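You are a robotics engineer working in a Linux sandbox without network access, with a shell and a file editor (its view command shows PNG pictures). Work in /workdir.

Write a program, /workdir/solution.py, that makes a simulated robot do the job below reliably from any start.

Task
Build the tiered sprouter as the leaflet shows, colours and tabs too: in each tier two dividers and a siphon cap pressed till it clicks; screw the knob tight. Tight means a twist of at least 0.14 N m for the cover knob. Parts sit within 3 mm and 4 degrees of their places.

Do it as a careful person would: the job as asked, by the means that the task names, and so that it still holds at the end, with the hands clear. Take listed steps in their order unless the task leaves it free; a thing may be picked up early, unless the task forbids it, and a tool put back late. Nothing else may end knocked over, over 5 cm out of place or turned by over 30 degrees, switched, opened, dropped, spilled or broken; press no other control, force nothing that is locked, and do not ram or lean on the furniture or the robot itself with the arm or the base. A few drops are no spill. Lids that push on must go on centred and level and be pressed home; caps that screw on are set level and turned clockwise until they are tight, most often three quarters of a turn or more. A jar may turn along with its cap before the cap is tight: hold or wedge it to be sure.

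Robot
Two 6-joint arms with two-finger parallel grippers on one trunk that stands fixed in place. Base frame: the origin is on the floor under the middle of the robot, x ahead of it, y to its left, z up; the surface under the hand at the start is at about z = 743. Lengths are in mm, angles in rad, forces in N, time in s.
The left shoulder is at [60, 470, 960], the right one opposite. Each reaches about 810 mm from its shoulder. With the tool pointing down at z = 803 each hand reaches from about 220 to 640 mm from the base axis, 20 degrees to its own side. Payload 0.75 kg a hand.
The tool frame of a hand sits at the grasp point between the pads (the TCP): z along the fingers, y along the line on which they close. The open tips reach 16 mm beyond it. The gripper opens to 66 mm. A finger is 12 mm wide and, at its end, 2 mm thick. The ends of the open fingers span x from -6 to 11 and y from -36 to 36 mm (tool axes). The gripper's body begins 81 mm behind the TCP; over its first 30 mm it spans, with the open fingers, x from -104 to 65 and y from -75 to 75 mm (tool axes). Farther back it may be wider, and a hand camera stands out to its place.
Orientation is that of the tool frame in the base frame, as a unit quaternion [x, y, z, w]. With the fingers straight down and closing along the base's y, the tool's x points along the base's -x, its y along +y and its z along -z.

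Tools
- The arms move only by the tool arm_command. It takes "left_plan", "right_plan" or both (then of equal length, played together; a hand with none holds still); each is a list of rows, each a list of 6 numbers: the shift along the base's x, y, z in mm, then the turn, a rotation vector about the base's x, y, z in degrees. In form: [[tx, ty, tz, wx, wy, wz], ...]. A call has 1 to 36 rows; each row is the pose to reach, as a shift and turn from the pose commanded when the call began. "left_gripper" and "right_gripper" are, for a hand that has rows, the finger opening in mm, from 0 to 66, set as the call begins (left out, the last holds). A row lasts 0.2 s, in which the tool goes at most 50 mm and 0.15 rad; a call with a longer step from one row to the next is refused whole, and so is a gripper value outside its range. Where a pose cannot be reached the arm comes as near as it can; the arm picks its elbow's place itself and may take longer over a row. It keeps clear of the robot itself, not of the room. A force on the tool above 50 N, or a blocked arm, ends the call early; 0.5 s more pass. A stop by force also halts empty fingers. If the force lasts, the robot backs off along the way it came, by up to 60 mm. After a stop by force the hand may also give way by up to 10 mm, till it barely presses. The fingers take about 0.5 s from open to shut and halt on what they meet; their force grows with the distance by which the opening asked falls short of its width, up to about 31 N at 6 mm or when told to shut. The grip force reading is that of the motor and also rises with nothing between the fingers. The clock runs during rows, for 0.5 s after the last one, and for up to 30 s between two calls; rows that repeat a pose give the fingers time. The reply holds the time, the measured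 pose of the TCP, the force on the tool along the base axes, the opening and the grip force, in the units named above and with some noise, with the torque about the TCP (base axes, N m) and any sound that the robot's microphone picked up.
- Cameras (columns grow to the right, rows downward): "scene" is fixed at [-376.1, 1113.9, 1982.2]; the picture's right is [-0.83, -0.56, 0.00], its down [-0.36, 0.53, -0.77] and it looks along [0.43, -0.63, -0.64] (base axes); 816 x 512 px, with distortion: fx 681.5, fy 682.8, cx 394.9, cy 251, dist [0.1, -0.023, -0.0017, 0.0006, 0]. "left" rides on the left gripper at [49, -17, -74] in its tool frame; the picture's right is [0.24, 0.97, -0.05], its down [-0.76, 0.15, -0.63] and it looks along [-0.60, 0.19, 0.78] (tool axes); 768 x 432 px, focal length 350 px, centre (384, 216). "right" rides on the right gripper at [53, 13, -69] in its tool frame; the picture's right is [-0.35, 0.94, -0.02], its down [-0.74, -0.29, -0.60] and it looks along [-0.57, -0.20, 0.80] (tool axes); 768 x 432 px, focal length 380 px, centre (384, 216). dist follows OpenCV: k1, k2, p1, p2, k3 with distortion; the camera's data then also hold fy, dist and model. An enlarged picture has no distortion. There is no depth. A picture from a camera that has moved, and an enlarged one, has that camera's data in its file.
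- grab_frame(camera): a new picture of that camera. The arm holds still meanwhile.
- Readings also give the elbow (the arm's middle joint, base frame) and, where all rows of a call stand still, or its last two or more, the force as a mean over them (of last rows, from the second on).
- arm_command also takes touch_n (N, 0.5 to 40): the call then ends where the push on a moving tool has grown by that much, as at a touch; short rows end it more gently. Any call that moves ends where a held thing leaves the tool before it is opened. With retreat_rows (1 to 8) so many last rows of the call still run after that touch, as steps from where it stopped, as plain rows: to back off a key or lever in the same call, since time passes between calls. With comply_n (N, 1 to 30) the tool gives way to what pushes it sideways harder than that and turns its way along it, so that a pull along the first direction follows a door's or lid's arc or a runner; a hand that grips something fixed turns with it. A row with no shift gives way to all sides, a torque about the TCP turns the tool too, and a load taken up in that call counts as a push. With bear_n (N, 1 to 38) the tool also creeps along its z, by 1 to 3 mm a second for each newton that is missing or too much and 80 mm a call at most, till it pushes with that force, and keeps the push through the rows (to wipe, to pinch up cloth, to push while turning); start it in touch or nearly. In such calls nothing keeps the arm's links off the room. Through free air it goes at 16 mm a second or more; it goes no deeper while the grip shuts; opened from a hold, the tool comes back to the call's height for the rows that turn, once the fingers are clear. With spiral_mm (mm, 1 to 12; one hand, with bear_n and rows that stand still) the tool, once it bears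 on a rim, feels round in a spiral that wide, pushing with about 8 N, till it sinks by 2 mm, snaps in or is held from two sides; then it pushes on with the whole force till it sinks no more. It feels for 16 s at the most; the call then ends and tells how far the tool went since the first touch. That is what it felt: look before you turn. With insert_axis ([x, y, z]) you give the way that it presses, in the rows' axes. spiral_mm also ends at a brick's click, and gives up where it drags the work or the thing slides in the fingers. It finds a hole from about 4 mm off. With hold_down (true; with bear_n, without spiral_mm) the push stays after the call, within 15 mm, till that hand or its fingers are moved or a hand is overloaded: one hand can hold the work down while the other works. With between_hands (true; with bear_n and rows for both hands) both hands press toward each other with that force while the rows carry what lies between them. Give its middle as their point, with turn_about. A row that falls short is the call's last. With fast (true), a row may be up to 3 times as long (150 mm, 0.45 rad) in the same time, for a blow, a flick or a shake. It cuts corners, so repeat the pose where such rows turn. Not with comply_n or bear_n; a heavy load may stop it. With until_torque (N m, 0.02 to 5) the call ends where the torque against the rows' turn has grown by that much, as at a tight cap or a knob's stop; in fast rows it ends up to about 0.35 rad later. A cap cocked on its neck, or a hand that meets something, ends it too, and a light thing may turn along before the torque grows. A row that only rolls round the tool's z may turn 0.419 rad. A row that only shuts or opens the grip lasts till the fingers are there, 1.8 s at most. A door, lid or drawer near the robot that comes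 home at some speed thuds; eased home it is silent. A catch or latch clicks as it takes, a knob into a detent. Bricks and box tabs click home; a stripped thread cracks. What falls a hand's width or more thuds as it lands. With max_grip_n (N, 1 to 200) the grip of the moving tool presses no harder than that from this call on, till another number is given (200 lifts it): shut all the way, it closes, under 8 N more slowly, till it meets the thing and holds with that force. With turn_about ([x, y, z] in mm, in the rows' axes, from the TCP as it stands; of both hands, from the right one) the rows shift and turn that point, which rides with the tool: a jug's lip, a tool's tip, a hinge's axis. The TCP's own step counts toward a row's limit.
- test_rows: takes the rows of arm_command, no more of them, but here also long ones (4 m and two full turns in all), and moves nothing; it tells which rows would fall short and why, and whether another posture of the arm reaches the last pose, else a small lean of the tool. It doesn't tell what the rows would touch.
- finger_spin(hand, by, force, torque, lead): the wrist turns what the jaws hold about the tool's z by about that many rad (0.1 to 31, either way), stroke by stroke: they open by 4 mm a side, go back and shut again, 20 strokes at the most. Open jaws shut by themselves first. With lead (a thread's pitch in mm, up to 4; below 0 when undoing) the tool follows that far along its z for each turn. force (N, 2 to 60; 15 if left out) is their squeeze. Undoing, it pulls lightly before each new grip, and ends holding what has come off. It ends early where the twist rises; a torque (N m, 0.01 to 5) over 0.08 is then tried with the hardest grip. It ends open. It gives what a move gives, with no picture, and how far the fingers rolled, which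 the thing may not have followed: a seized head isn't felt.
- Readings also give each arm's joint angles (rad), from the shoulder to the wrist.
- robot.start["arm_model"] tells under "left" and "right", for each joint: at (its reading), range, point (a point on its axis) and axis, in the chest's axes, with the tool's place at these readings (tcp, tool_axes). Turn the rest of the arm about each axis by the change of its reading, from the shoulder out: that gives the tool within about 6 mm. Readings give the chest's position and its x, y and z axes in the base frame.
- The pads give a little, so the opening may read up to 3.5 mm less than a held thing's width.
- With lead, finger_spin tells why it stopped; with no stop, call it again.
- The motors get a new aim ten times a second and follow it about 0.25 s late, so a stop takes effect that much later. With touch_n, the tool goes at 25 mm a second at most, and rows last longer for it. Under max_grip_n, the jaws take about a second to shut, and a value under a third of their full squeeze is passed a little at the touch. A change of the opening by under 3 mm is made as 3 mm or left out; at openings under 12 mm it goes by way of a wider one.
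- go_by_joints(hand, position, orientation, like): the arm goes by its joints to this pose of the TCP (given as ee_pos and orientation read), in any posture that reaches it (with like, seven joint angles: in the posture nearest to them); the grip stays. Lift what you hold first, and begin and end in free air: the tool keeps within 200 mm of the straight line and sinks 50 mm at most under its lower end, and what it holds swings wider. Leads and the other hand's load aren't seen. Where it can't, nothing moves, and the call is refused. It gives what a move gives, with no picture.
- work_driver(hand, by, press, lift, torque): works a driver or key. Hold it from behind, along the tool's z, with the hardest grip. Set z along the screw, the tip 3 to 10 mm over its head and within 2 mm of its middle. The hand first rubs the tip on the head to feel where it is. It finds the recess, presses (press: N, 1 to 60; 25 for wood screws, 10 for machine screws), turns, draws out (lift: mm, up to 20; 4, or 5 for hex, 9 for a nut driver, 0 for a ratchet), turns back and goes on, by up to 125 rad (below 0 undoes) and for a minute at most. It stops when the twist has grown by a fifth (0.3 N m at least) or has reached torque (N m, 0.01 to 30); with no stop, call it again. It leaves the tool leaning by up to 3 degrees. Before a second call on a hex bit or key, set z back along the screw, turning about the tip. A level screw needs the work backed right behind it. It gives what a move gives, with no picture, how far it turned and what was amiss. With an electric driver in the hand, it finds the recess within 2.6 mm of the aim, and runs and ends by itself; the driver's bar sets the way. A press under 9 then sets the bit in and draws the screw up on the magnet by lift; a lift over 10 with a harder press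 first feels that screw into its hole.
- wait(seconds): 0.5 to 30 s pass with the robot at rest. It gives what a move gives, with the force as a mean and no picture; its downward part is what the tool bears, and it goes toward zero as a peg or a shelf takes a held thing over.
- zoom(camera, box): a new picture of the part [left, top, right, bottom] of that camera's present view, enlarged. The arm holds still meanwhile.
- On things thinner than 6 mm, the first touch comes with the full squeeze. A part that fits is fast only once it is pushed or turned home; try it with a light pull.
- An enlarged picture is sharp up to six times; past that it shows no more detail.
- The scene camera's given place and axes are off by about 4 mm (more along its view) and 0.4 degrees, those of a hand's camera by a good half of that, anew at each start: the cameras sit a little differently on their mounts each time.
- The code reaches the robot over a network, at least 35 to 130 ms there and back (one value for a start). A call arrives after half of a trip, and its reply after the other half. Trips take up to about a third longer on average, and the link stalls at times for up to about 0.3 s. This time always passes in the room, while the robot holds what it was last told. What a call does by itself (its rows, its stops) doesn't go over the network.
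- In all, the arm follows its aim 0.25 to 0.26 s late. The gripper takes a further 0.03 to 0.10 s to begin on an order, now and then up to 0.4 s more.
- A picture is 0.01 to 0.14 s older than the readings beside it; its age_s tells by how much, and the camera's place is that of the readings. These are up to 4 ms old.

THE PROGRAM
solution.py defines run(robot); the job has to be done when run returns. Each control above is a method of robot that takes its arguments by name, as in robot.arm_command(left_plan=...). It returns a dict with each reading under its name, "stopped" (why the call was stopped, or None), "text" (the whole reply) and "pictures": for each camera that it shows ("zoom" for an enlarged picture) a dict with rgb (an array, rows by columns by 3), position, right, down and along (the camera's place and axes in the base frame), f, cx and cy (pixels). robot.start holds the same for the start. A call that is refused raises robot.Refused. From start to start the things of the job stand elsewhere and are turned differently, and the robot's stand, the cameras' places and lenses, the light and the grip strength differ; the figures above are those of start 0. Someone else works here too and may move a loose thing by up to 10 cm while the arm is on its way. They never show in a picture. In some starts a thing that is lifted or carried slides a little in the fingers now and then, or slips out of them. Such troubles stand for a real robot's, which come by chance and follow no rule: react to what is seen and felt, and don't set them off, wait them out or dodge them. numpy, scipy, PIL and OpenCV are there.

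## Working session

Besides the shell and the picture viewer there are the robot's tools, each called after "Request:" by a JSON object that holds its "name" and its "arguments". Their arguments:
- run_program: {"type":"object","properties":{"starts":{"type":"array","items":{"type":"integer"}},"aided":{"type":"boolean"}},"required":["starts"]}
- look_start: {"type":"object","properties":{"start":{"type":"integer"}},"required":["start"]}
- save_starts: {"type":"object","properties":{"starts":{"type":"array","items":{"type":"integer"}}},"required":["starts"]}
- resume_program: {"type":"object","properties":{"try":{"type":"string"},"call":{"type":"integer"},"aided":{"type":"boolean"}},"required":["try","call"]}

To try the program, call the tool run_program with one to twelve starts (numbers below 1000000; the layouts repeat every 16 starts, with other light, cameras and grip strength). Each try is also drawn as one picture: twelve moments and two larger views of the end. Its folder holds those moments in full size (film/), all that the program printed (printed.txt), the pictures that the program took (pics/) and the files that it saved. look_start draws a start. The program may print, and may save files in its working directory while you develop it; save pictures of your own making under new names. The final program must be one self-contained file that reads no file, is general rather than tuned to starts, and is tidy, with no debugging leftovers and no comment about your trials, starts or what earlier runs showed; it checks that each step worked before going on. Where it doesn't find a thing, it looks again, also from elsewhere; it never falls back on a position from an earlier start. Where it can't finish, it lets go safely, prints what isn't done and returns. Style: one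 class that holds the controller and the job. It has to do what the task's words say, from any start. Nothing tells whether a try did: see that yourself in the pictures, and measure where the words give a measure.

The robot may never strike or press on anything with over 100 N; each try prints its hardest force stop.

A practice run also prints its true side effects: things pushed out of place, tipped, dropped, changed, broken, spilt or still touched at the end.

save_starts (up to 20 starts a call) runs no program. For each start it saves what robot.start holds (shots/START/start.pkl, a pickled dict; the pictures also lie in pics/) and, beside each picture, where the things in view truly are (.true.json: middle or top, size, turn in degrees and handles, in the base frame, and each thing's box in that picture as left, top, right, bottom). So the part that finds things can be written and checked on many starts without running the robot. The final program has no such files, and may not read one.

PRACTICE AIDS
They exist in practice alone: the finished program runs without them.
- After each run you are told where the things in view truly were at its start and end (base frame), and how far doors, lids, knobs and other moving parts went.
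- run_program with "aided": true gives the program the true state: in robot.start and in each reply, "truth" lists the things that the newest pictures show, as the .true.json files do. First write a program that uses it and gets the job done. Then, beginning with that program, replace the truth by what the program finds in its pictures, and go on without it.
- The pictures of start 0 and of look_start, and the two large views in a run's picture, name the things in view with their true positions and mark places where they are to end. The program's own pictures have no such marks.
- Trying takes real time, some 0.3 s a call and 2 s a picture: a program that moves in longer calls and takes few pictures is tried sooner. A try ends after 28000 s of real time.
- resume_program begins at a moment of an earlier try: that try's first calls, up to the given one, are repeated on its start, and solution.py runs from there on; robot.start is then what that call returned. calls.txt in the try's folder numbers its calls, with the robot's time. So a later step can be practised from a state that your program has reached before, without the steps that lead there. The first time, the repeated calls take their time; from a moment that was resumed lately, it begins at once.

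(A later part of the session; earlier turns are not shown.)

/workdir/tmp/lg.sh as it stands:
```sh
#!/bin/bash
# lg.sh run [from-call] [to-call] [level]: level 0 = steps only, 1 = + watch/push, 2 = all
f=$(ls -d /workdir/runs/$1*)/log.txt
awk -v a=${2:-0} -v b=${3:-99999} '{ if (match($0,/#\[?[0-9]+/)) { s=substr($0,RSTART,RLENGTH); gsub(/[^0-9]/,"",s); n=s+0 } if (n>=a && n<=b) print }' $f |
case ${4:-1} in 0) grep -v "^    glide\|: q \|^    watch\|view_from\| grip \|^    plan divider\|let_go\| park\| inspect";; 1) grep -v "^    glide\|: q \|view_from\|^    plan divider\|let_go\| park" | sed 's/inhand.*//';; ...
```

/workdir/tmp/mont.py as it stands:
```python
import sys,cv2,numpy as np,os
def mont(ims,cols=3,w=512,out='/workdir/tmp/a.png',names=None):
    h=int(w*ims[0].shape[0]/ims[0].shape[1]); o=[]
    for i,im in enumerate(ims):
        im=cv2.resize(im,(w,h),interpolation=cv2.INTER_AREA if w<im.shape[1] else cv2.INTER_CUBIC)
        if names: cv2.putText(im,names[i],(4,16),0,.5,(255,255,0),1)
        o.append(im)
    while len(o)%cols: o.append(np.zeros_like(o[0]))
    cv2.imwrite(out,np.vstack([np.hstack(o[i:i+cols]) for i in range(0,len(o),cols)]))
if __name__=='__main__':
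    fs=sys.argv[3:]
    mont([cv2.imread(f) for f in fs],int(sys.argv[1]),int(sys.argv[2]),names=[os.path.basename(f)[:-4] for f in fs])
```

```bash
cd /workdir; tmp/lg.sh 041_start38 0 95 2 | grep -i "base\|mark\|GIVE" | head -70
```

```text
  #[4] l base: q 0.62 sc 0.29 sh 0.92 su 0 at [606. 238. 765.] err [160.6 268.8   2.2] yaw 95.5 tilt 0.0/0
  #[6] r base: q 0.28 sc 0.20 sh 0.83 su 1 at [653. -49. 768.] err [208.3 -18.1   5.2] yaw -173.0 tilt 0.0/0
  #[8] l base: q 0.90 sc 0.91 sh 0.81 su 1 at [433. -30. 770.] err [-12.3   0.7   6.5] yaw 178.7 tilt 0.0/0
    mark green tier [0.0, 0.9100000262260437] True
  #[17] l base: q 0.86 sc 0.78 sh 0.54 su 0 at [448. -29. 767.] err [3.2 1.7 4.2] yaw 179.9 tilt 0.0/0
    mark orange tier [0.0, 1.0] True
    mark yellow tier [0.0, 0.9100000262260437] True
  #[21] l base: q 0.82 sc 0.71 sh 1.00 su 1 at [450. -29. 766.] err [4.6 2.3 3.1] yaw 179.9 tilt 0.0/0
  #[25] l base: q 0.93 sc 0.90 sh 1.00 su 0 at [450. -28. 766.] err [5.3 2.5 2.8] yaw -179.9 tilt 0.0/0
  #[27] l base: q 0.92 sc 0.86 sh 0.82 su 0 at [450. -28. 766.] err [5.2 2.6 2.9] yaw -179.9 tilt 0.0/0
  #[29] l base: q 0.98 sc 0.86 sh 0.79 su 0 at [450. -28. 766.] err [5.1 2.5 2.9] yaw -179.8 tilt 0.0/0
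  #[38] r base: q 0.97 sc 0.68 sh 1.00 su 0 at [451. -29. 766.] err [5.5 2.2 2.6] yaw -179.8 tilt 0.0/0
  #[40] r base: q 0.98 sc 0.88 sh 0.91 su 0 at [451. -29. 766.] err [5.8 2.3 2.5] yaw -179.8 tilt 0.0/0
  #[42] r base: q 0.96 sc 0.85 sh 0.82 su 0 at [451. -28. 766.] err [5.8 2.6 2.6] yaw -179.7 tilt 0.0/0
  #[8] l base: q 0.90 sc 0.90 sh 0.81 su 1 at [451. -29. 765.] err [5.9 2.2 1.9] yaw -179.8 tilt 0.0/0
  #[17] l base: q 0.86 sc 0.76 sh 0.54 su 0 at [451. -29. 765.] err [6.1 2.2 1.8] yaw -179.7 tilt 0.0/0
  #[21] l base: q 0.82 sc 0.70 sh 0.97 su 0 at [451. -29. 765.] err [6.3 2.4 1.7] yaw -179.7 tilt 0.0/0
  #[25] l base: q 0.92 sc 0.90 sh 1.00 su 0 at [451. -29. 765.] err [6.3 2.5 1.7] yaw -179.7 tilt 0.1/0
  #[27] l base: q 0.92 sc 0.85 sh 0.82 su 0 at [451. -28. 765.] err [6.2 2.6 1.9] yaw -179.7 tilt 0.1/0
  #[29] l base: q 0.97 sc 0.85 sh 0.79 su 0 at [451. -28. 765.] err [6.1 2.6 1.9] yaw -179.7 tilt 0.1/0
  #[38] r base: q 0.98 sc 0.69 sh 1.00 su 0 at [451. -29. 765.] err [6.  2.5 1.9] yaw -179.7 tilt 0.1/0
  #[40] r base: q 0.97 sc 0.88 sh 0.91 su 0 at [451. -29. 765.] err [6.1 2.5 1.6] yaw -179.7 tilt 0.1/0
  #[42] r base: q 0.96 sc 0.85 sh 0.82 su 0 at [451. -28. 765.] err [6.1 2.7 1.6] yaw -179.6 tilt 0.1/0
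  #[8] l base: q 0.90 sc 0.89 sh 0.81 su 1 at [451. -29. 764.] err [6.1 2.4 1. ] yaw -179.7 tilt 0.1/0
  #[17] l base: q 0.86 sc 0.76 sh 0.54 su 0 at [451. -29. 764.] err [6.4 2.5 1. ] yaw -179.6 tilt 0.1/0
  #[21] l base: q 0.82 sc 0.69 sh 0.97 su 0 at [451. -28. 764.] err [6.5 2.6 1.2] yaw -179.6 tilt 0.1/0
  #[25] l base: q 0.92 sc 0.90 sh 1.00 su 1 at [452. -28. 764.] err [6.5 2.7 1.3] yaw -179.6 tilt 0.1/0
  #[27] l base: q 0.93 sc 0.86 sh 0.82 su 1 at [451. -28. 764.] err [6.5 2.7 1.4] yaw -179.6 tilt 0.1/0
  #[29] l base: q 0.97 sc 0.85 sh 0.79 su 0 at [451. -28. 764.] err [6.4 2.7 1.5] yaw -179.6 tilt 0.1/0
  #[38] r base: q 0.98 sc 0.69 sh 1.00 su 0 at [451. -28. 765.] err [6.3 2.6 1.5] yaw -179.6 tilt 0.1/0
  #[40] r base: q 0.98 sc 0.88 sh 0.91 su 0 at [451. -28. 764.] err [6.3 2.6 1.3] yaw -179.6 tilt 0.1/0
  #[42] r base: q 0.95 sc 0.85 sh 0.82 su 1 at [451. -28. 764.] err [6.3 2.8 1.2] yaw -179.6 tilt 0.1/0
  #[46] r base: q 0.94 sc 0.49 sh 0.55 su 0 at [451. -28. 764.] err [6.2 2.8 0.9] yaw -179.6 tilt 0.1/0
#50 t=126 place_base
#50 t=126 inspect base
  #[52] r base: q 0.93 sc 0.89 sh 0.82 su 1 at [451. -28. 764.] err [6.4 2.7 0.6] yaw -179.6 tilt 0.1/0
  #[54] r base: q 0.94 sc 0.86 sh 0.90 su 0 at [451. -28. 764.] err [6.4 2.7 0.7] yaw -179.6 tilt 0.1/0
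  #[56] r base: q 0.95 sc 0.89 sh 0.78 su 0 at [451. -28. 764.] err [6.4 2.7 0.5] yaw -179.6 tilt 0.1/0
  #[58] r base: q 0.95 sc 0.90 sh 0.78 su 0 at [451. -28. 763.] err [6.4 2.7 0.5] yaw -179.6 tilt 0.1/0
#58 t=141 inspect base
  #[60] r base: q 0.94 sc 0.88 sh 0.85 su 1 at [451. -28. 763.] err [6.4 2.8 0.3] yaw -179.6 tilt 0.1/0
  #[62] r base: q 0.95 sc 0.86 sh 0.88 su 0 at [451. -28. 763.] err [6.4 2.8 0.4] yaw -179.6 tilt 0.1/0
  #[64] r base: q 0.97 sc 0.90 sh 0.78 su 1 at [451. -28. 763.] err [6.4 2.8 0.2] yaw -179.6 tilt 0.1/0
  #[66] r base: q 0.97 sc 0.90 sh 0.78 su 1 at [451. -28. 763.] err [6.4 2.8 0.2] yaw -179.6 tilt 0.1/0
#66 t=154 inspect base
  #[68] r base: q 0.95 sc 0.89 sh 0.85 su 1 at [451. -28. 763.] err [6.4 2.8 0.1] yaw -179.6 tilt 0.1/0
  #[70] r base: q 0.94 sc 0.87 sh 0.88 su 0 at [451. -28. 763.] err [6.4 2.8 0.2] yaw -179.6 tilt 0.1/0
  #[72] r base: q 0.97 sc 0.90 sh 0.78 su 0 at [451. -28. 763.] err [6.4 2.8 0.2] yaw -179.6 tilt 0.1/0
  #[74] r base: q 0.97 sc 0.90 sh 0.78 su 0 at [451. -28. 763.] err [6.4 2.8 0.2] yaw -179.6 tilt 0.1/0
#74 t=167 inspect base
  #[76] r base: q 0.94 sc 0.89 sh 0.85 su 1 at [451. -28. 763.] err [6.4 2.8 0.1] yaw -179.6 tilt 0.1/0
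  #[78] r base: q 0.94 sc 0.87 sh 0.88 su 0 at [451. -28. 763.] err [6.4 2.8 0.1] yaw -179.6 tilt 0.1/0
  #[80] r base: q 0.97 sc 0.90 sh 0.79 su 0 at [451. -28. 763.] err [6.4 2.8 0. ] yaw -179.6 tilt 0.1/0
  #[82] r base: q 0.95 sc 0.90 sh 0.78 su 0 at [451. -28. 763.] err [6.4 2.8 0. ] yaw -179.6 tilt 0.1/0
#82 t=180 inspect base
  #[84] r base: q 0.94 sc 0.89 sh 0.84 su 1 at [451. -28. 763.] err [ 6.5  2.8 -0. ] yaw -179.6 tilt 0.1/0
  #[86] r base: q 0.95 sc 0.86 sh 0.89 su 0 at [451. -28. 763.] err [ 6.5  2.8 -0. ] yaw -179.6 tilt 0.1/0
  #[88] r base: q 0.96 sc 0.90 sh 0.78 su 0 at [451. -28. 763.] err [ 6.5  2.8 -0. ] yaw -179.6 tilt 0.1/0
  #[90] r base: q 0.96 sc 0.89 sh 0.80 su 2 at [451. -28. 763.] err [ 6.5  2.8 -0. ] yaw -179.6 tilt 0.1/0
GIVEUP the base was not found
```

```bash
cd /workdir; tmp/lg.sh 041_start46 0 100 2 | grep -i "base\|mark\|GIVE" | head -70
```

```text
  #[8] l base: q 0.95 sc 0.91 sh 1.00 su 23 at [377.  78. 764.] err [3.6 9.2 7.4] yaw 176.9 tilt 0.0/0
  #[14] l base: q 0.99 sc 0.74 sh 0.48 su 0 at [373.  74. 762.] err [-0.   4.9  5. ] yaw 178.8 tilt 0.0/0
  #[17] l base: q 0.97 sc 0.71 sh 1.00 su 0 at [373.  73. 762.] err [-0.2  4.5  4.6] yaw 178.9 tilt 0.0/0
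  #[25] l base: q 0.98 sc 0.92 sh 0.90 su 0 at [373.  72. 761.] err [-0.4  3.3  3.5] yaw 179.0 tilt 0.0/0
  #[27] l base: q 0.89 sc 0.82 sh 0.75 su 0 at [373.  72. 760.] err [-0.2  3.2  3.3] yaw 179.0 tilt 0.0/0
  #[29] l base: q 0.96 sc 0.81 sh 0.76 su 0 at [373.  72. 760.] err [-0.3  3.2  3.3] yaw 179.1 tilt 0.0/0
    mark yellow tier [1.0, 0.0] True
    mark orange tier [0.0, 1.0] True
  #[38] r base: q 0.92 sc 0.67 sh 1.00 su 1 at [374.  68. 759.] err [ 1.4 -1.3  1.8] yaw 179.1 tilt 0.0/0
  #[40] r base: q 0.95 sc 0.87 sh 0.96 su 0 at [374.  68. 759.] err [ 1.4 -1.3  1.8] yaw 179.0 tilt 0.0/0
  #[42] r base: q 0.95 sc 0.88 sh 1.00 su 0 at [375.  68. 759.] err [ 1.5 -1.1  1.8] yaw 179.1 tilt 0.0/0
  #[44] r base: q 0.97 sc 0.83 sh 0.77 su 0 at [374.  68. 759.] err [ 1.4 -1.2  1.7] yaw 179.1 tilt 0.0/0
    mark green tier [0.4300000071525574, 1.0] True
  #[4] l base: q 0.94 sc 0.93 sh 0.51 su 0 at [375.  68. 759.] err [ 1.5 -1.3  1.6] yaw 179.1 tilt 0.0/0
  #[8] l base: q 0.97 sc 0.94 sh 1.00 su 0 at [374.  68. 759.] err [ 1.2 -1.4  1.6] yaw 179.0 tilt 0.0/0
  #[17] l base: q 0.98 sc 0.70 sh 1.00 su 1 at [373.  68. 758.] err [ 0.3 -1.4  1.2] yaw 179.0 tilt 0.0/0
  #[25] l base: q 0.98 sc 0.93 sh 0.90 su 1 at [373.  68. 758.] err [ 0.1 -1.3  1.3] yaw 179.1 tilt 0.0/0
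  #[27] l base: q 0.93 sc 0.83 sh 0.76 su 1 at [373.  68. 758.] err [ 0.1 -1.3  1.3] yaw 179.1 tilt 0.0/0
  #[29] l base: q 0.96 sc 0.82 sh 0.76 su 0 at [373.  68. 758.] err [ 0.  -1.3  1.3] yaw 179.1 tilt 0.0/0
  #[38] r base: q 0.87 sc 0.66 sh 1.00 su 1 at [374.  67. 758.] err [ 0.6 -1.8  1. ] yaw 179.1 tilt 0.0/0
  #[40] r base: q 0.94 sc 0.87 sh 0.96 su 0 at [374.  67. 758.] err [ 0.6 -1.6  1.1] yaw 179.1 tilt 0.0/0
  #[42] r base: q 0.95 sc 0.88 sh 1.00 su 1 at [374.  68. 758.] err [ 0.7 -1.4  1. ] yaw 179.1 tilt 0.0/0
  #[44] r base: q 0.97 sc 0.83 sh 0.77 su 0 at [374.  68. 758.] err [ 0.7 -1.4  0.8] yaw 179.1 tilt 0.0/0
  #[4] l base: q 0.94 sc 0.94 sh 0.51 su 0 at [374.  68. 758.] err [ 0.8 -1.5  0.7] yaw 179.1 tilt 0.0/0
  #[8] l base: q 0.97 sc 0.93 sh 1.00 su 0 at [374.  68. 758.] err [ 0.6 -1.5  0.6] yaw 179.1 tilt 0.0/0
  #[17] l base: q 0.98 sc 0.70 sh 1.00 su 1 at [373.  68. 757.] err [ 0.  -1.4  0.4] yaw 179.1 tilt 0.0/0
  #[25] l base: q 0.97 sc 0.93 sh 0.90 su 1 at [373.  68. 758.] err [-0.2 -1.3  0.8] yaw 179.1 tilt 0.0/0
  #[27] l base: q 0.92 sc 0.83 sh 0.75 su 1 at [373.  68. 758.] err [-0.2 -1.3  0.8] yaw 179.1 tilt 0.0/0
  #[29] l base: q 0.96 sc 0.82 sh 0.76 su 0 at [373.  68. 758.] err [-0.3 -1.3  0.8] yaw 179.1 tilt 0.1/0
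  #[38] r base: q 0.89 sc 0.67 sh 1.00 su 1 at [373.  67. 758.] err [ 0.2 -1.6  0.5] yaw 179.1 tilt 0.1/0
  #[40] r base: q 0.95 sc 0.87 sh 0.96 su 1 at [373.  68. 758.] err [ 0.2 -1.4  0.7] yaw 179.1 tilt 0.1/0
  #[42] r base: q 0.95 sc 0.88 sh 1.00 su 2 at [373.  68. 758.] err [ 0.3 -1.2  0.6] yaw 179.1 tilt 0.1/0
  #[44] r base: q 0.97 sc 0.84 sh 0.77 su 1 at [373.  68. 757.] err [ 0.3 -1.3  0.3] yaw 179.1 tilt 0.1/0
#50 t=130 place_base
#50 t=130 inspect base
  #[52] l base: q 0.93 sc 0.80 sh 0.85 su 1 at [373.  68. 757.] err [ 0.3 -1.3 -0.1] yaw 179.1 tilt 0.0/0
  #[54] l base: q 0.82 sc 0.75 sh 0.84 su 1 at [373.  68. 757.] err [ 0.2 -1.3 -0.1] yaw 179.1 tilt 0.0/0
  #[56] l base: q 0.90 sc 0.84 sh 0.84 su 1 at [373.  68. 757.] err [ 0.2 -1.3 -0.1] yaw 179.1 tilt 0.1/0
    mark base [0.0, 0.8199999928474426] True
    plan base: left cost 2.2 tilts 0 0 w 5.3 goal [330.  50. 737.] lean 0 yaw 150 cpu 0.0
  #[58] l base: q 0.74 sc 0.75 sh 0.71 su 1 at [373.  68. 757.] err [-0.2 -0.7  0.1] yaw 179.2 tilt 0.1/0
  #[61] l base: q 0.84 sc 0.62 sh 0.50 su 8 at [371.  72. 757.] err [-2.2  2.7  0.4] yaw 179.2 tilt 0.1/0
  #[77] l base: q 0.79 sc 0.73 sh 0.71 su 1 at [329.  52. 757.] err [-0.7 -0.4  0.1] yaw 179.5 tilt 0.1/0
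  #[79] l base: q 0.93 sc 0.87 sh 0.79 su 2 at [330.  52. 757.] err [-0.4 -0.5  0.1] yaw 179.5 tilt 0.2/0
  #[81] l base: q 0.94 sc 0.89 sh 1.00 su 1 at [330.  51. 757.] err [-0.1 -0.7  0.2] yaw 179.5 tilt 0.2/0
  #[84] r base: q 0.87 sc 0.82 sh 0.78 su 3 at [330.  51. 757.] err [-0.4 -0.8  0.4] yaw 179.4 tilt 0.3/0
  #[86] r base: q 0.70 sc 0.70 sh 0.79 su 7 at [330.  51. 757.] err [ 0.4 -0.9  0.2] yaw 179.5 tilt 0.4/0
#86 t=196 add ['green tier'] base [0.0, 0.0, 36.0]
  #[95] r base: q 0.82 sc 0.79 sh 1.00 su 1 at [330.  51. 758.] err [ 0.1 -1.1  0.9] yaw 179.5 tilt 0.3/0
```

```bash
cd /workdir; python3 tmp/mont.py 3 620 runs/041_start38/ov/00{52,54,56}.jpg runs/041_start46/ov/00{52,54,56}.jpg runs/041_start46/ov/00{79,81,84}.jpg; grep -n "LABEL\|TAB\b" dev/p1.py; grep -n "def toned" -A22 dev/p1.py; grep -n "dark green" dev/p[12].py
```

```text
260:LABEL = block(np.linspace(-23, 23, 9), (-59.6,), np.linspace(11, 29, 5))
261:TAB = block(np.linspace(80, 90, 4), np.linspace(-16, 16, 8), (35.5,))
374:def toned(view, points, tone):
375-    """How surely the view shows the tone at each of the points in the room."""
376-    pixels = project(view, points)[0]
377-    return tone_measures(cv2.remap(view.rgb, pixels[None].astype('f4'), None, cv2.INTER_LINEAR), tone)[0][0]
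378-
379-
380-def edge_points(model, eye, focal, spacing):
381-    """Points along the model's edges, so many pixels apart as seen from the eye: places, directions, edge numbers."""
382-    segments, numbers = [], []
383-    for number, edge in enumerate(model.edges):
384-        points = edge.points
385-        if edge.convex:
386-            ahead = unit(np.clip(eye, points.min(0), points.max(0)) - eye)
387-            right = unit(np.cross(ahead, (.3, .5, .81)))
388-            local = (points - eye) @ np.array([right, np.cross(ahead, right), ahead]).T
389-            flat = 1000 * local[:, :2] / np.maximum(local[:, 2:], .1)
390-            points = points[cv2.convexHull(flat.astype('f4'), clockwise=True, returnPoints=False)[:, 0]]
391-        pairs = np.stack([points, np.roll(points, -1, 0)], 1)[:None if edge.closed else -1]
392-        segments.append(pairs)
393-        numbers += [number] * len(pairs)
394-    first, last = np.moveaxis(np.vstack(segments) - eye, 1, 0)
395-    lengths = norm(unit(first) - unit(last), axis=1) * focal + 1e-9
396-    ends = np.cumsum(lengths)
dev/p1.py:332:        'dark green': (115, 50, .14), 'greenish': (108, 63, .14)}
```

View /workdir/tmp/a.png

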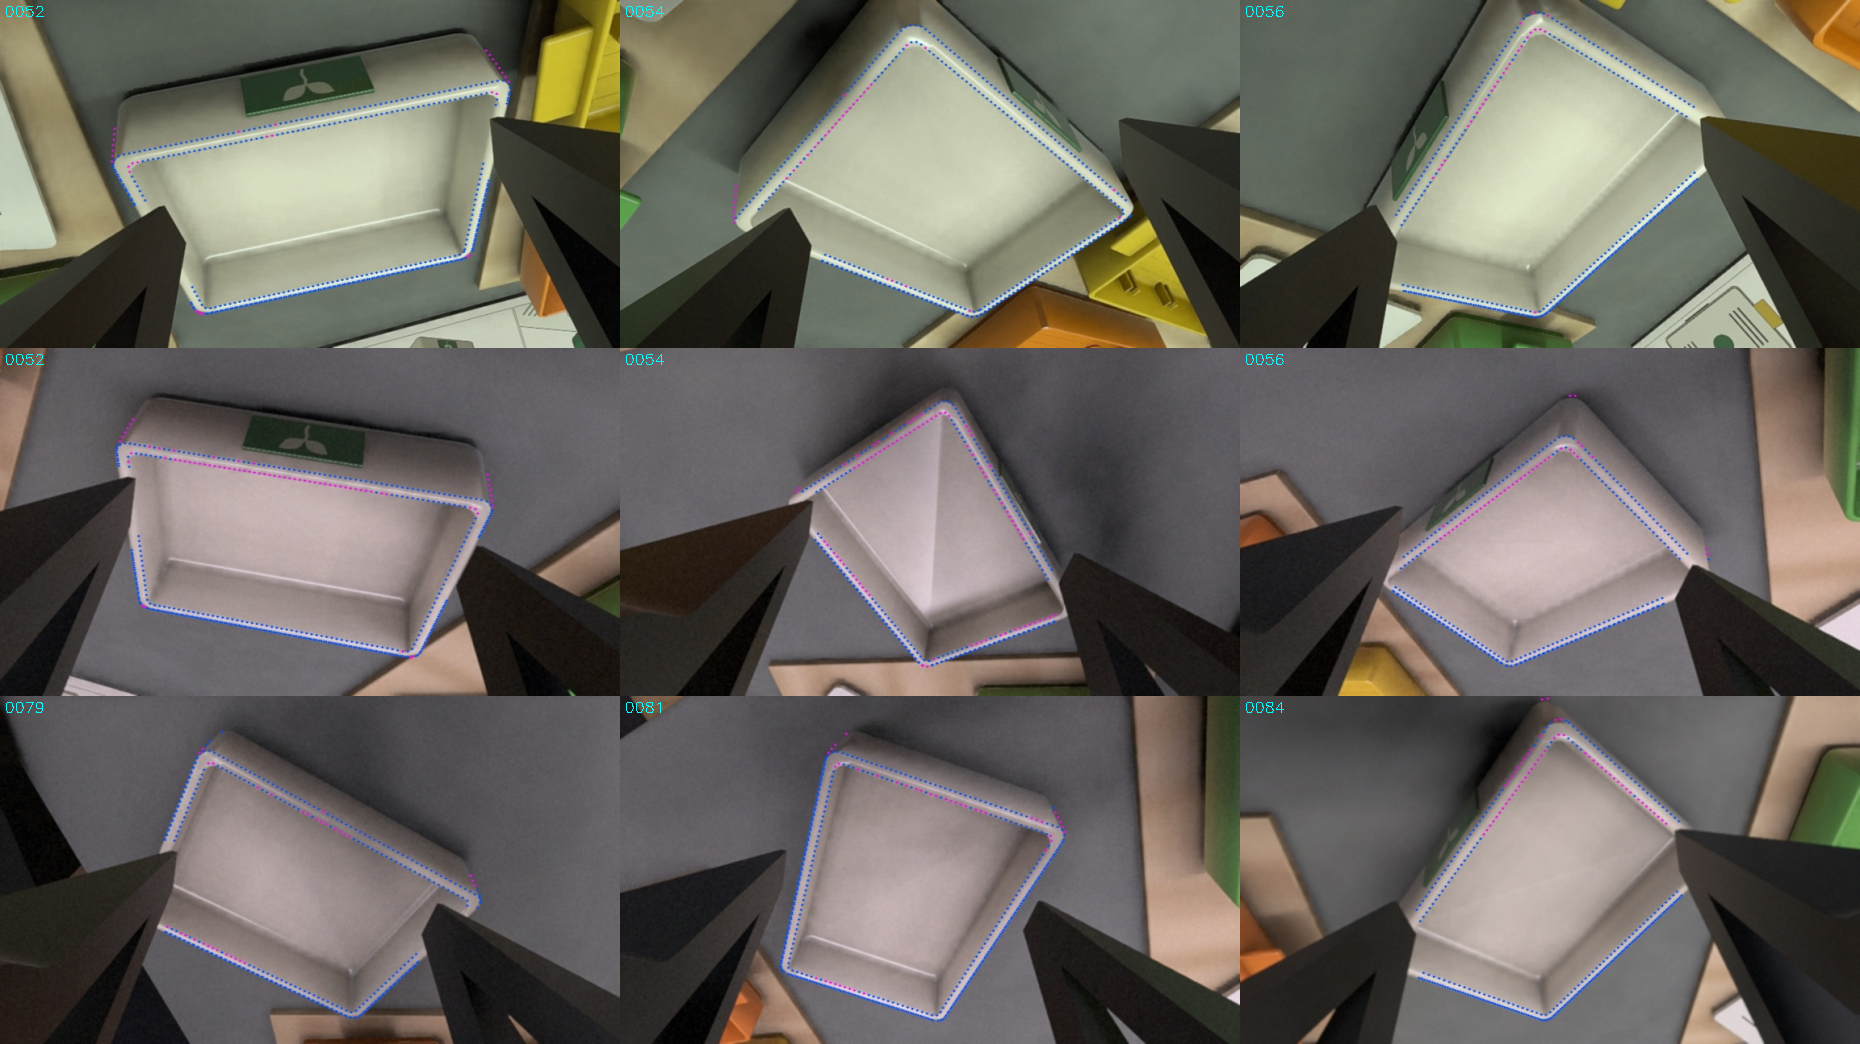

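```bash
cd /workdir; cat dev/p2.py
```

```text
MAP_LOW, MAP_HIGH, MAP_CELL = np.array([160., -600.]), np.array([800., 620.]), 4.
CELLS = np.dstack(np.meshgrid(*map(np.arange, MAP_LOW, MAP_HIGH, [MAP_CELL] * 2), indexing='ij'))
TABLE, BOARD = 1, 2
FORECOURT = block((0, 430), (-700, 700), (0,))[:, :2]
MIDDLE_PLACES = [(400, 220), (400, -240), (420, 10), (540, 220), (540, -220), (310, 250), (310, -270), (330, -10),
                 (580, -10)]
LEFT_PLACES = [(340, 390), (560, 370), (230, 430), (680, 300), (470, 520), (300, 170), (450, 330)]
RIGHT_PLACES = [(430, -410), (560, -390), (320, -450), (450, -540), (450, -300)]
WANDER = np.array([1.2, 1.2, 1.2, .005, .005, .005])
FEELERS = np.array([(0, 0), (0, 0), (0, 1), (0, -1), (1, 0), (-1, 0), (0, 0), (1.2, 1.2), (-1.2, -1.2), (1.2, -1.2),
                    (-1.2, 1.2)])
ROLL, TIGHT = 2.65, .14
SKID = np.array([1, 1, 0, 0, 0, .01])
GRASP = np.array([1.5, .3, 2, .025, .04, .01])
SLIDE = np.array([.4, .03, .4, .002, .015, .002])


class GiveUp(Exception):
    """The job cannot go on."""


class Builder:
    """Finds the parts, plans the moves and builds the sprouter."""

    def __init__(self, robot):
        self.robot = robot
        self.state, self.covariance = np.zeros(0), np.zeros((0, 0))
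        self.unknowns([.05])
        self.table = self.node(None, shift(z=743), (0, 0, 9, 0, 0, 0))
        self.board = self.node(self.table, shift(z=8.2), (0, 0, .5, 0, 0, 0))
        self.left, self.right = self.arms = [self.new_arm(name) for name in SHOULDERS]
        self.base = self.part('base', BASE, 'white')
        self.tiers = [self.part(f'{colour} tier', TIER, colour) for colour in ('green', 'yellow', 'orange')]
        self.cover = self.part('cover', COVER, 'white')
        self.dividers = [self.part(f'divider {n}', DIVIDER, 'white') for n in range(1, 7)]
        self.caps = [self.part(f'siphon cap {n}', CAP, 'red') for n in range(1, 4)]
        self.knob = self.part('knob', KNOB, 'greenish')
        self.large = [*self.tiers, self.cover, self.base]
        self.parts = [*self.large, *self.dividers, *self.caps, self.knob]
        self.ground_votes = np.zeros((3, *CELLS.shape[:2]))
        self.area = block((420, 430), (-200, 200), (0,))[:, :2]
        self.reply, self.doubt, self.album, self.sounds = robot.start, 1., [], ''
        self.read(robot.start)

    # ------------------------------------------------------------ what is known

    def unknowns(self, deviations):
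        """Adds entries to the filter's state and returns their indices."""
        at = np.arange(len(deviations)) + len(self.state)
        self.state = np.pad(self.state, (0, len(at)))
        self.covariance = np.pad(self.covariance, (0, len(at)))
        self.covariance[at, at] = np.square(deviations)
        return at

    def node(self, parent, home, deviations=(0,) * 6, name=None, **traits):
        """A frame that rides on its parent: at its home, but for six entries of the state."""
        at = self.unknowns(deviations)
        return Record(name=name or f'frame {at[0]}', parent=parent, home=home, at=at, **traits)

    def part(self, name, model, tone):
        return self.node(self.table, np.eye(4), name=name, model=model, tone=tone, sized=True, known=False,
                         checked=False, disturbed=False, doubted=False, fitted=False, missed=0)

    def new_arm(self, name):
        start, picture = self.robot.start, self.robot.start['pictures'][name]
        tool = rigid(Rotation.from_quat(start[f'{name}_orientation']).as_matrix(), start[f'{name}_ee_pos'])
        mount = inv(tool) @ rigid(np.transpose([picture[k] for k in ('right', 'down', 'along')]), picture['position'])
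        ray = unit(TIP - mount[:3, 3])
        side = unit(np.cross((0, 1, 0), ray))
        arm = self.node(None, np.eye(4), WANDER, name, shoulder=SHOULDERS[name], joints=None, aim=None, held=None,
                        bound_for=[], parked=False, adrift=False,
                        bias=np.zeros((2, 6)), opening=OPEN, width=OPEN, force=np.zeros(3), f=picture['f'],
                        gains=colour_gains([picture['rgb']]),
                        gaze=rigid(np.transpose([side, np.cross(ray, side), ray]), mount[:3, 3]))
        arm.errors = self.unknowns([.015, .015, .02, .05, .05, .05] + [0, .01, .01, .005, .005, 0] + [8, 8, 8])
        arm.camera = self.node(arm, mount, (1.8, 1.8, 2.2, .003, .003, .003))
        arm.fingers = {side: self.node(arm, np.eye(4), (.3, .2, .3, 0, 0, 0), model=model, tone='black', sized=False)
                       for side, model in FINGERS.items()}
        arm.body = self.node(arm, np.eye(4), model=gripper_body(mount), sized=False)
        return arm

    def size(self, thing=None):
        """The parts' size against the nominal one."""
        return 1 + self.state[0] if thing is None or thing.sized else 1.

    def sized(self, poses):
        poses = np.array(poses)
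        poses[..., :3, 3] *= self.size()
        return poses

    def frame(self, node):
        """A node's pose in the room, and the twist that each entry of the state gives it."""
        outer, motion = np.eye(4), np.zeros((6, len(self.state)))
        if node.parent:
            outer, motion = self.frame(node.parent)
        elif node in self.arms:
            offsets, sag, stand = np.split(self.state[node.errors], [6, 12])
            frames = links(node.shoulder + stand, node.joints + offsets + sag * node.load)
            outer, columns = frames[-1], joint_twists(frames)
            motion[:, node.errors] = np.c_[columns, columns * node.load, np.eye(6, 3)]
        pose = outer @ nudged(node.home, self.state[node.at])
        motion[:3, node.at[:3]] = outer[:3, :3]
        motion[:, node.at[3:]] = twists(outer[:3, :3].T, pose[:3, 3])
        return pose, motion

    def pose(self, node):
        return self.frame(node)[0]

    def placing(self, thing, pose=None):
        """Takes the model's points into the room."""
        return (self.pose(thing) if pose is None else pose) @ np.diag([self.size(thing)] * 3 + [1])

    def middle(self, thing, pose=None):
        return apply(self.placing(thing, pose), (0, 0, thing.model.height / 2))

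    def level(self, surface):
        return self.pose(surface)[Z, 3]

    def put(self, thing, parent, pose, deviations, pivot=None):
        """From now on the thing rides on the parent, about at this pose."""
        thing.parent, thing.home, thing.known = parent, inv(self.pose(parent)) @ pose, True
        self.state[thing.at] = self.covariance[thing.at] = self.covariance[:, thing.at] = 0
        self.loosen(thing, deviations, pivot)

    def loosen(self, thing, deviations, pivot=None):
        """The thing may have shifted, and turned about the pivot or its middle, by so much (in its parent's axes)."""
        pivot = self.middle(thing) if pivot is None else pivot
        lever = (self.pose(thing)[:3, 3] - pivot) @ self.pose(thing.parent)[:3, :3]
        spread = np.eye(6)
        spread[:3, 3:] = np.cross(np.eye(3), lever).T
        spread *= deviations
        self.covariance[np.ix_(thing.at, thing.at)] += spread @ spread.T

    def anchor(self, thing, camera):
        """The thing's place on the ground was taken from the camera's, so it shares the errors of that."""
        (pose, own), (eye, motion) = self.frame(thing), self.frame(camera)
        slopes = at_point(own - motion, self.middle(thing))
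        ray = pose[:3, 3] - eye[:3, 3]
        slopes = np.vstack([slopes[:2] - np.outer(ray[:2] / ray[Z], slopes[Z]), slopes[5]])
        at, mixing = thing.at[[X, Y, 5]], np.eye(len(self.state))
        mixing[at] = 2 * mixing[at] - np.linalg.solve(slopes[:, at], slopes)
        self.covariance = mixing @ self.covariance @ mixing.T

    def remember(self, thing):
        return self.state.copy(), self.covariance.copy(), thing.parent, thing.home, getattr(thing, 'known', True)

    def recall(self, thing, memory):
        state, covariance, thing.parent, thing.home, thing.known = memory
        self.state, self.covariance = state.copy(), covariance.copy()

    def known(self, things=None):
        return [thing for thing in (self.parts if things is None else things) if thing.known]

    # ------------------------------------------------------------ seeing

    def look(self, arm, things=(), margin=15.):
        """A picture of the arm's camera, enlarged round the things."""
        view = Record(arm=arm, reply=self.reply, pose=self.pose(arm.camera), f=arm.f, centre=np.array([384., 216.]),
                      size=(768, 432))
        box = None
        if things:
            pixels, local = project(view, np.vstack([apply(self.placing(t), t.model.corners) for t in things]))
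            pad = margin * view.f / np.maximum(local[:, 2:], 30)
            low, high = np.clip([(pixels - pad).min(0), (pixels + pad).max(0)], 0, view.size)
            half = view.centre * max(.2, *((high - low) / view.size))
            middle = np.clip((low + high) / 2, half, view.size - half)
            if half[0] < 350:
                box = np.rint([*(middle - half), *(middle + half)]).astype(int).tolist()
        reply = self.robot.zoom(camera=arm.name, box=box) if box else self.robot.grab_frame(camera=arm.name)
        picture = reply['pictures']['zoom' if box else arm.name]
        view.rgb = cv2.GaussianBlur(np.asarray(picture['rgb'], 'f4'), (0, 0), .7) * arm.gains
        view.f, view.size = picture['f'], view.rgb.shape[1::-1]
        view.centre = np.array([picture['cx'], picture['cy']]) - .5
        return view

    def occluders(self, view):
        fingers = [finger for arm in self.arms for finger in arm.fingers.values()]
        return [*self.known(), *fingers, self.other(view.arm).body]

    def in_sight(self, view, points, but=None):
        """Which points of the room lie in the picture with nothing known in front of them."""
        view.pose = self.pose(view.arm.camera)
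        eye = view.pose[:3, 3]
        pixels, local = project(view, points)
        seen = in_picture(view, pixels) & (local[:, Z] > 10)
        rays = unit(points - eye)
        for other in self.occluders(view):
            placing = self.placing(other)
            passing = norm(np.cross(rays[seen], placing[:3, 3] - eye), axis=1)
            if other is not but and (passing < 1.5 * other.model.radius).any():
                seen[seen] = ~hidden_by(other.model, apply(inv(placing), points[seen]), apply(inv(placing), eye))
        return seen

    def sight(self, view, thing):
        """The points of the thing's edges that the view should show."""
        placing, edges = self.placing(thing), thing.model.edges
        eye = apply(inv(placing), self.pose(view.arm.camera)[:3, 3])
        points, directions, numbers = edge_points(thing.model, eye, view.f, 6)
        seen = self.in_sight(view, apply(placing, points), None if thing.sized else thing)
        sure, convex = np.array([(edge.sure, edge.convex) for edge in edges])[numbers].T
        tones = np.array([edge.tone or thing.tone for edge in edges])[numbers]
        loose = thing.parent in (self.table, self.board)
        if thing.model is DIVIDER and not loose:
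            sure = convex
        if thing.model is KNOB and not loose:
            tones[:] = 'dark'
        if thing.model is TIER and loose:
            facing = abs((np.cross(directions, (0, 0, 1)) * unit(eye - points)).sum(1))
            sure &= (facing > .45) | (points[:, Z] > TIER.height - 2)
        backed = hidden_by(thing.model, points, 2 * points - eye)
        useless = np.where(backed, convex, np.isin(tones, ('light', 'crease')))
        sure, seen = sure & ~useless, seen & ~useless
        pixels, onward = (project(view, apply(placing, p[seen]))[0] for p in (points, points + .1 * directions))
        return Record(view=view, thing=thing, points=points[seen], pixels=pixels, numbers=numbers[seen],
                      normals=unit(onward - pixels)[:, ::-1] * (-1, 1), sure=sure[seen], share=seen[sure].mean(),
                      tones=tones[seen])

    def slopes(self, sight):
        """How far the sight's points now lie along their normals, how that changes with the state, and px per mm."""
        view, size = sight.view, self.size(sight.thing)
        (pose, own), (view.pose, camera) = self.frame(sight.thing), self.frame(view.arm.camera)
        places = apply(pose, sight.points * size)
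        pixels, local = project(view, places)
        scale = view.f / np.maximum(local[:, Z], 1)
        pull = np.c_[sight.normals, -(sight.normals * (pixels - view.centre)).sum(1) / view.f]
        pull = pull * scale[:, None] @ view.pose[:3, :3].T
        slopes = np.c_[pull, np.cross(places, pull)] @ (own - camera)
        slopes[:, 0] = sight.thing.sized * (pull * (places - pose[:3, 3])).sum(1) / size
        return ((pixels - sight.pixels) * sight.normals).sum(1), slopes, scale

    def match(self, sight, most):
        """Notes the likeliest edges near each point of a sight, as far out as it may be wrong."""
        slopes = self.slopes(sight)[1][::4]
        doubt = np.sqrt(((slopes @ self.covariance) * slopes).sum(1).max())
        sight.reach = int(min(most, 3 * doubt + 7)) // 2 * 2
        evidence, places = edge_evidence(sight.view.rgb, sight.pixels, sight.normals, sight.tones, sight.reach)
        evidence[~sight.sure] *= most < 10
        sight.slide = sight.normals @ best_slide(evidence, sight.normals, sight.reach) if most > 20 else 0
        best = np.argsort(-evidence, 1)[:, :5]
        sight.evidence, sight.places = np.take_along_axis(evidence, best, 1), np.take_along_axis(places, best, 1)

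    def fit(self, thing, views, guess=0):
        """Updates the filter so that the thing's model lies on the views' edges, and tells how well it does."""
        prior, self.state = self.state, self.state + guess
        for most in (48, 16, 8, 4):
            sights = [sight for sight in (self.sight(view, thing) for view in views) if sight.sure.sum() > 7]
            if not sights:
                return Record(quality=0., score=0., share=0., surprise=0., sights=[])
            for sight in sights:
                self.match(sight, most)
            for step, narrowing in enumerate((3, 4, 5, 6.5)):
                normal, pull = 0, 0
                for sight in sights:
                    moved, slopes, scale = self.slopes(sight)
                    blur = np.hypot(max(sight.reach / narrowing, .9), .12 * scale)
                    misses = sight.places - moved[:, None]
                    offsets = misses - np.reshape(sight.slide, (-1, 1)) * (step == 0)
                    odds = sight.evidence * np.exp(-.5 * (offsets / blur[:, None]) ** 2)
                    total = odds.sum(1)
                    sight.weights = 1.12 * total / (total + .12)
                    variance = self.doubt ** 2 + blur ** 2 / 2 + (.25 * scale) ** 2
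                    trust = sight.weights * min(1, 70 / len(total)) / variance
                    normal = normal + slopes.T @ (slopes * trust[:, None])
                    pull = pull + slopes.T @ (trust * (odds * misses).sum(1) / (total + 1e-9))
                used = np.flatnonzero(np.diag(normal))
                square = np.ix_(used, used)
                gain = inv(np.eye(len(used)) + normal[square] @ self.covariance[square])
                force = gain @ (pull + normal @ (self.state - prior))[used]
                self.state = prior + self.covariance[:, used] @ force
        surprise = force @ self.covariance[square] @ force
        shrunk = self.covariance - self.covariance[:, used] @ gain @ normal[square] @ self.covariance[used]
        self.covariance = (shrunk + shrunk.T) / 2
        counts = np.array([min(sight.sure.sum(), 60) for sight in sights]) + 1e-9
        supports = [support(sight.weights[sight.sure], sight.normals[sight.sure]) for sight in sights]
        return Record(quality=np.average(supports, weights=counts), surprise=surprise, sights=sights,
                      score=np.mean(np.concatenate([sight.weights for sight in sights])),
                      share=max(sight.share for sight in sights))

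    def track(self, thing, views, slack=None, least=.6, guess=0):
        """Looks for the thing close to where it is thought to be. Nothing is learnt unless it is found."""
        memory = self.remember(thing)
        if slack is not None:
            self.loosen(thing, slack, apply(self.pose(thing.parent), TIP) if thing.parent in self.arms else None)
        result = self.fit(thing, views, guess)
        found = max(result.quality, result.score - .2) > least and result.surprise < 30
        if not found:
            self.recall(thing, memory)
        return found

    def track_held(self, thing, views, slack=1.):
        """Tracks a thing in the fingers, also if it has slid down or swung between them."""
        if self.track(thing, views, slack * SLIDE, .6):
            return True
        arm, memory, results = thing.parent, self.remember(thing), []
        tips = self.pose(arm) @ shift(*TIP)
        down = unit(-tips[Z, :3] * (1, 0, 1))
        slides = product(shift(*np.outer(down, (0, 6, 12, 18))), turn(Y, (0, -.2, .2)))
        for pose in tips @ slides @ inv(tips) @ self.pose(thing):
            self.put(thing, arm, pose, GRASP * 1.5, tips[:3, 3])
            result = self.fit(thing, views)
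            results.append(((result.quality + result.score) / 2 - result.surprise / 200, self.remember(thing)))
            self.recall(thing, memory)
        quality, memory = max(results, key=lambda result: result[0])
        if quality > .5:
            self.recall(thing, memory)
        return quality > .5

    def relocate(self, thing, view, radius=70.):
        """Tracks a thing that the view may show farther from its place than a fit reaches."""
        stance = shift(z=(self.level(thing) - self.level(self.resting(thing)[0])) / self.size())
        for found in self.spot(view, thing, stance, self.middle(thing), radius)[:1]:
            (pose, own), camera = self.frame(thing), self.frame(view.arm.camera)[1]
            miss = min((change_between(pose, found @ twin) for twin in BOTH_WAYS), key=lambda miss: abs(miss[5]))
            slopes = at_point(own - camera, pose[:3, 3])
            spread = slopes @ self.covariance @ slopes.T + np.diag(np.square((3, 3, 6, .2, .2, .05)))
            return self.track(thing, [view], least=.72, guess=self.covariance @ slopes.T @ np.linalg.solve(spread, miss))
        return None

    def resting(self, thing):
        """The surface on which a loose thing is expected, and by how much its height and its lean may differ."""
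        if thing.model.twins is None:
            return self.board, 6., .25 if thing.model is KNOB else .05
        if thing is self.base:
            return self.table, .5, .002
        return (self.board, 7., .06) if thing.disturbed else (self.board, .5, .002)

    def try_poses(self, thing, view, poses, slack=4., least=.7, share=.45):
        """Fits a loose thing from each of the poses and keeps the best fit, if it is good. Returns the good fits."""
        memory, results = self.remember(thing), []
        surface, rise, tipped = self.resting(thing)
        for pose in poses:
            self.put(thing, surface, pose, (slack, slack, rise, tipped, tipped, min(slack / thing.model.radius, .25)))
            self.anchor(thing, view.arm.camera)
            result = self.fit(thing, [view])
            result.memory, result.pose = self.remember(thing), self.pose(thing)
            self.recall(thing, memory)
            if min(result.quality, result.score + .2) > least and result.surprise < 30 and result.share > share:
                results.append(result)
        results.sort(key=lambda result: -result.score)
        if results:
            self.recall(thing, results[0].memory)
        return results

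    def uncovered(self, view, but=None):
        """Mask of the pixels that show neither a finger nor a known thing."""
        view.pose = self.pose(view.arm.camera)
        mask = np.ones(view.size[::-1], 'u1')
        for thing in self.occluders(view):
            if thing is not but:
                placing = self.placing(thing)
                for solid in thing.model.solids:
                    pixels, local = project(view, apply(placing, solid))
                    if local[:, Z].min() > 0 or thing.parent is view.arm:
                        fill_hull(mask, pixels, 0)
        return cv2.erode(mask, np.ones((5, 5)))

    def likeness(self, view, thing, free):
        """For each pixel: from 1 where it looks like the thing to -1 where it doesn't. White counts by contrast."""
        sure, level = tone_measures(view.rgb, thing.tone)
        width = int(14 * view.f / (view.pose[Z, 3] - self.level(self.board))) | 1
        if thing.model is DIVIDER:
            sure = sure * ramp(cv2.morphologyEx(level, cv2.MORPH_TOPHAT, np.ones((width, width))), .08, .3)
        elif thing.tone == 'white':
            nearby, count = (cv2.blur(image.astype('f4'), (3 * width // 2,) * 2) for image in (level * free, free))
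            sure = sure * ramp(level - nearby / (count + 1e-6), -.04, .04)
        return (2 * sure - 1) * free

    def spot(self, view, thing, stance, near=None, radius=150.):
        """Poses, best first, in which the thing would explain a patch of the view, resting in this stance."""
        model, cell, ground = thing.model, thing.model.cell, self.level(self.resting(thing)[0])
        likeness = self.likeness(view, thing, self.uncovered(view, thing))
        eye = view.pose[:3, 3]
        near, radius = (eye[:2], 1.5 * (eye[Z] - ground)) if near is None else (near[:2], radius)
        low, high = np.maximum(near - radius, MAP_LOW), np.minimum(near + radius, MAP_HIGH)
        if (high - low).min() < 20:
            return []
        yaws = model.yaws[:1] if model.twins is None and abs(stance[Z, Z]) > .9 else model.yaws
        turned = turn(Z, yaws) @ self.sized(stance)
        solids = [apply(self.placing(thing, turned), solid) for solid in model.ridges or model.solids]
        z = ground + max(solid[..., Z].max() for solid in solids)
        half, tile = int((1.15 * model.radius + 1.3 * min(model.height, 30)) / cell), int(100 / cell)
        flat = from_above(view, cv2.blur(likeness, (2, 2)), low - half * cell, high + half * cell, cell, z)
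        scores, which = np.zeros((2, len(flat) - 2 * half, flat.shape[1] - 2 * half))
        for i, j in np.mgrid[:len(scores):tile, :scores.shape[1]:tile].reshape(2, -1).T:
            patch = flat[i:i + tile + 2 * half, j:j + tile + 2 * half]
            place = np.array([*(low + cell * (np.array([i, j]) + np.array(patch.shape) / 2 - half)), ground])
            for k in range(len(yaws)):
                inside = np.zeros((2 * half + 1,) * 2, 'f4')
                for solid in solids:
                    rays = solid[k] + place - eye
                    shadow = (eye + rays * ((z - eye[Z]) / rays[:, 2:]) - place)[:, :2]
                    fill_hull(inside, shadow[:, ::-1] / cell + half, 1)
                if (patch > 0).sum() < .3 * inside.sum():
                    break
                rim = cv2.dilate(inside, np.ones((7, 7))) - inside
                score = cv2.matchTemplate(patch, .6 * inside / inside.sum() - .4 * rim / rim.sum(), cv2.TM_CCORR)
                here = np.s_[i:i + tile, j:j + tile]
                which[here][score > scores[here]] = k
                scores[here] = np.maximum(score, scores[here])
        poses = []
        while scores.max() > .33 and len(poses) < 9:
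            peak = np.unravel_index(scores.argmax(), scores.shape)
            k = int(which[peak])
            poses.append(shift(*(low + cell * np.array(peak)), ground) @ turned[k])
            footprint = np.vstack([solid[k] for solid in solids])[:, None] * 1.5 + circle(4, 0, count=6)
            fill_hull(scores, (footprint.reshape(-1, 3)[:, :2] / cell + peak)[:, ::-1], 0)
        return poses

    def discover(self, view, things, near=None, radius=150.):
        """Looks all over the view for those of the things that aren't known."""
        for kind in {(thing.model.name, thing.tone): thing for thing in things if not thing.known}.values():
            missing = [t for t in things if t.model is kind.model and t.tone == kind.tone and not t.known]
            poses = [pose for stance in kind.model.stances for pose in self.spot(view, kind, stance, near, radius)]
            failures = 0
            while missing and poses and failures < 3:
                close = [norm(self.middle(kind, pose) - self.middle(kind, poses[0])) < 12 for pose in poses]
                rivals = [pose for pose, is_close in zip(poses, close) if is_close]
                poses = [pose for pose, is_close in zip(poses, close) if not is_close]
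                if self.try_poses(missing[0], view, rivals, share=.6 if kind.tone == 'white' else .5):
                    missing.pop(0)
                else:
                    failures += 1

    def map_ground(self, view):
        """Notes where the view shows bare table, bare board or something else."""
        free = self.uncovered(view)
        z = self.level(self.table) + 4
        rgb = from_above(view, cv2.blur(view.rgb, (3, 3)), MAP_LOW, MAP_HIGH, MAP_CELL, z) + 1
        distance = norm(CELLS - view.pose[:2, 3], axis=2) / (view.pose[Z, 3] - z)
        seen = (from_above(view, free, MAP_LOW, MAP_HIGH, MAP_CELL, z) > .99) & (distance < 1.4)
        warmth = np.log(rgb[..., 0] / rgb[..., 2])
        inner = seen & (CELLS[..., X] > 340) & (self.beyond(CELLS) < 60)
        if inner.sum() < 500:
            return
        grey = np.median(rgb[inner & (warmth < np.percentile(warmth[inner], 5) + .12)], 0)
        warmth -= np.log(grey[0] / grey[2])
        light = rgb.sum(2) / grey.sum()
        kind = np.where((abs(warmth) < .16) & (light > .55) & (light < 1.5), TABLE,
                        np.where((warmth > .2) & (warmth < .9) & (light > .8), BOARD, 0))
        for k, votes in enumerate(self.ground_votes):
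            votes += (seen & (kind == k)) / (1 + distance ** 2)
```

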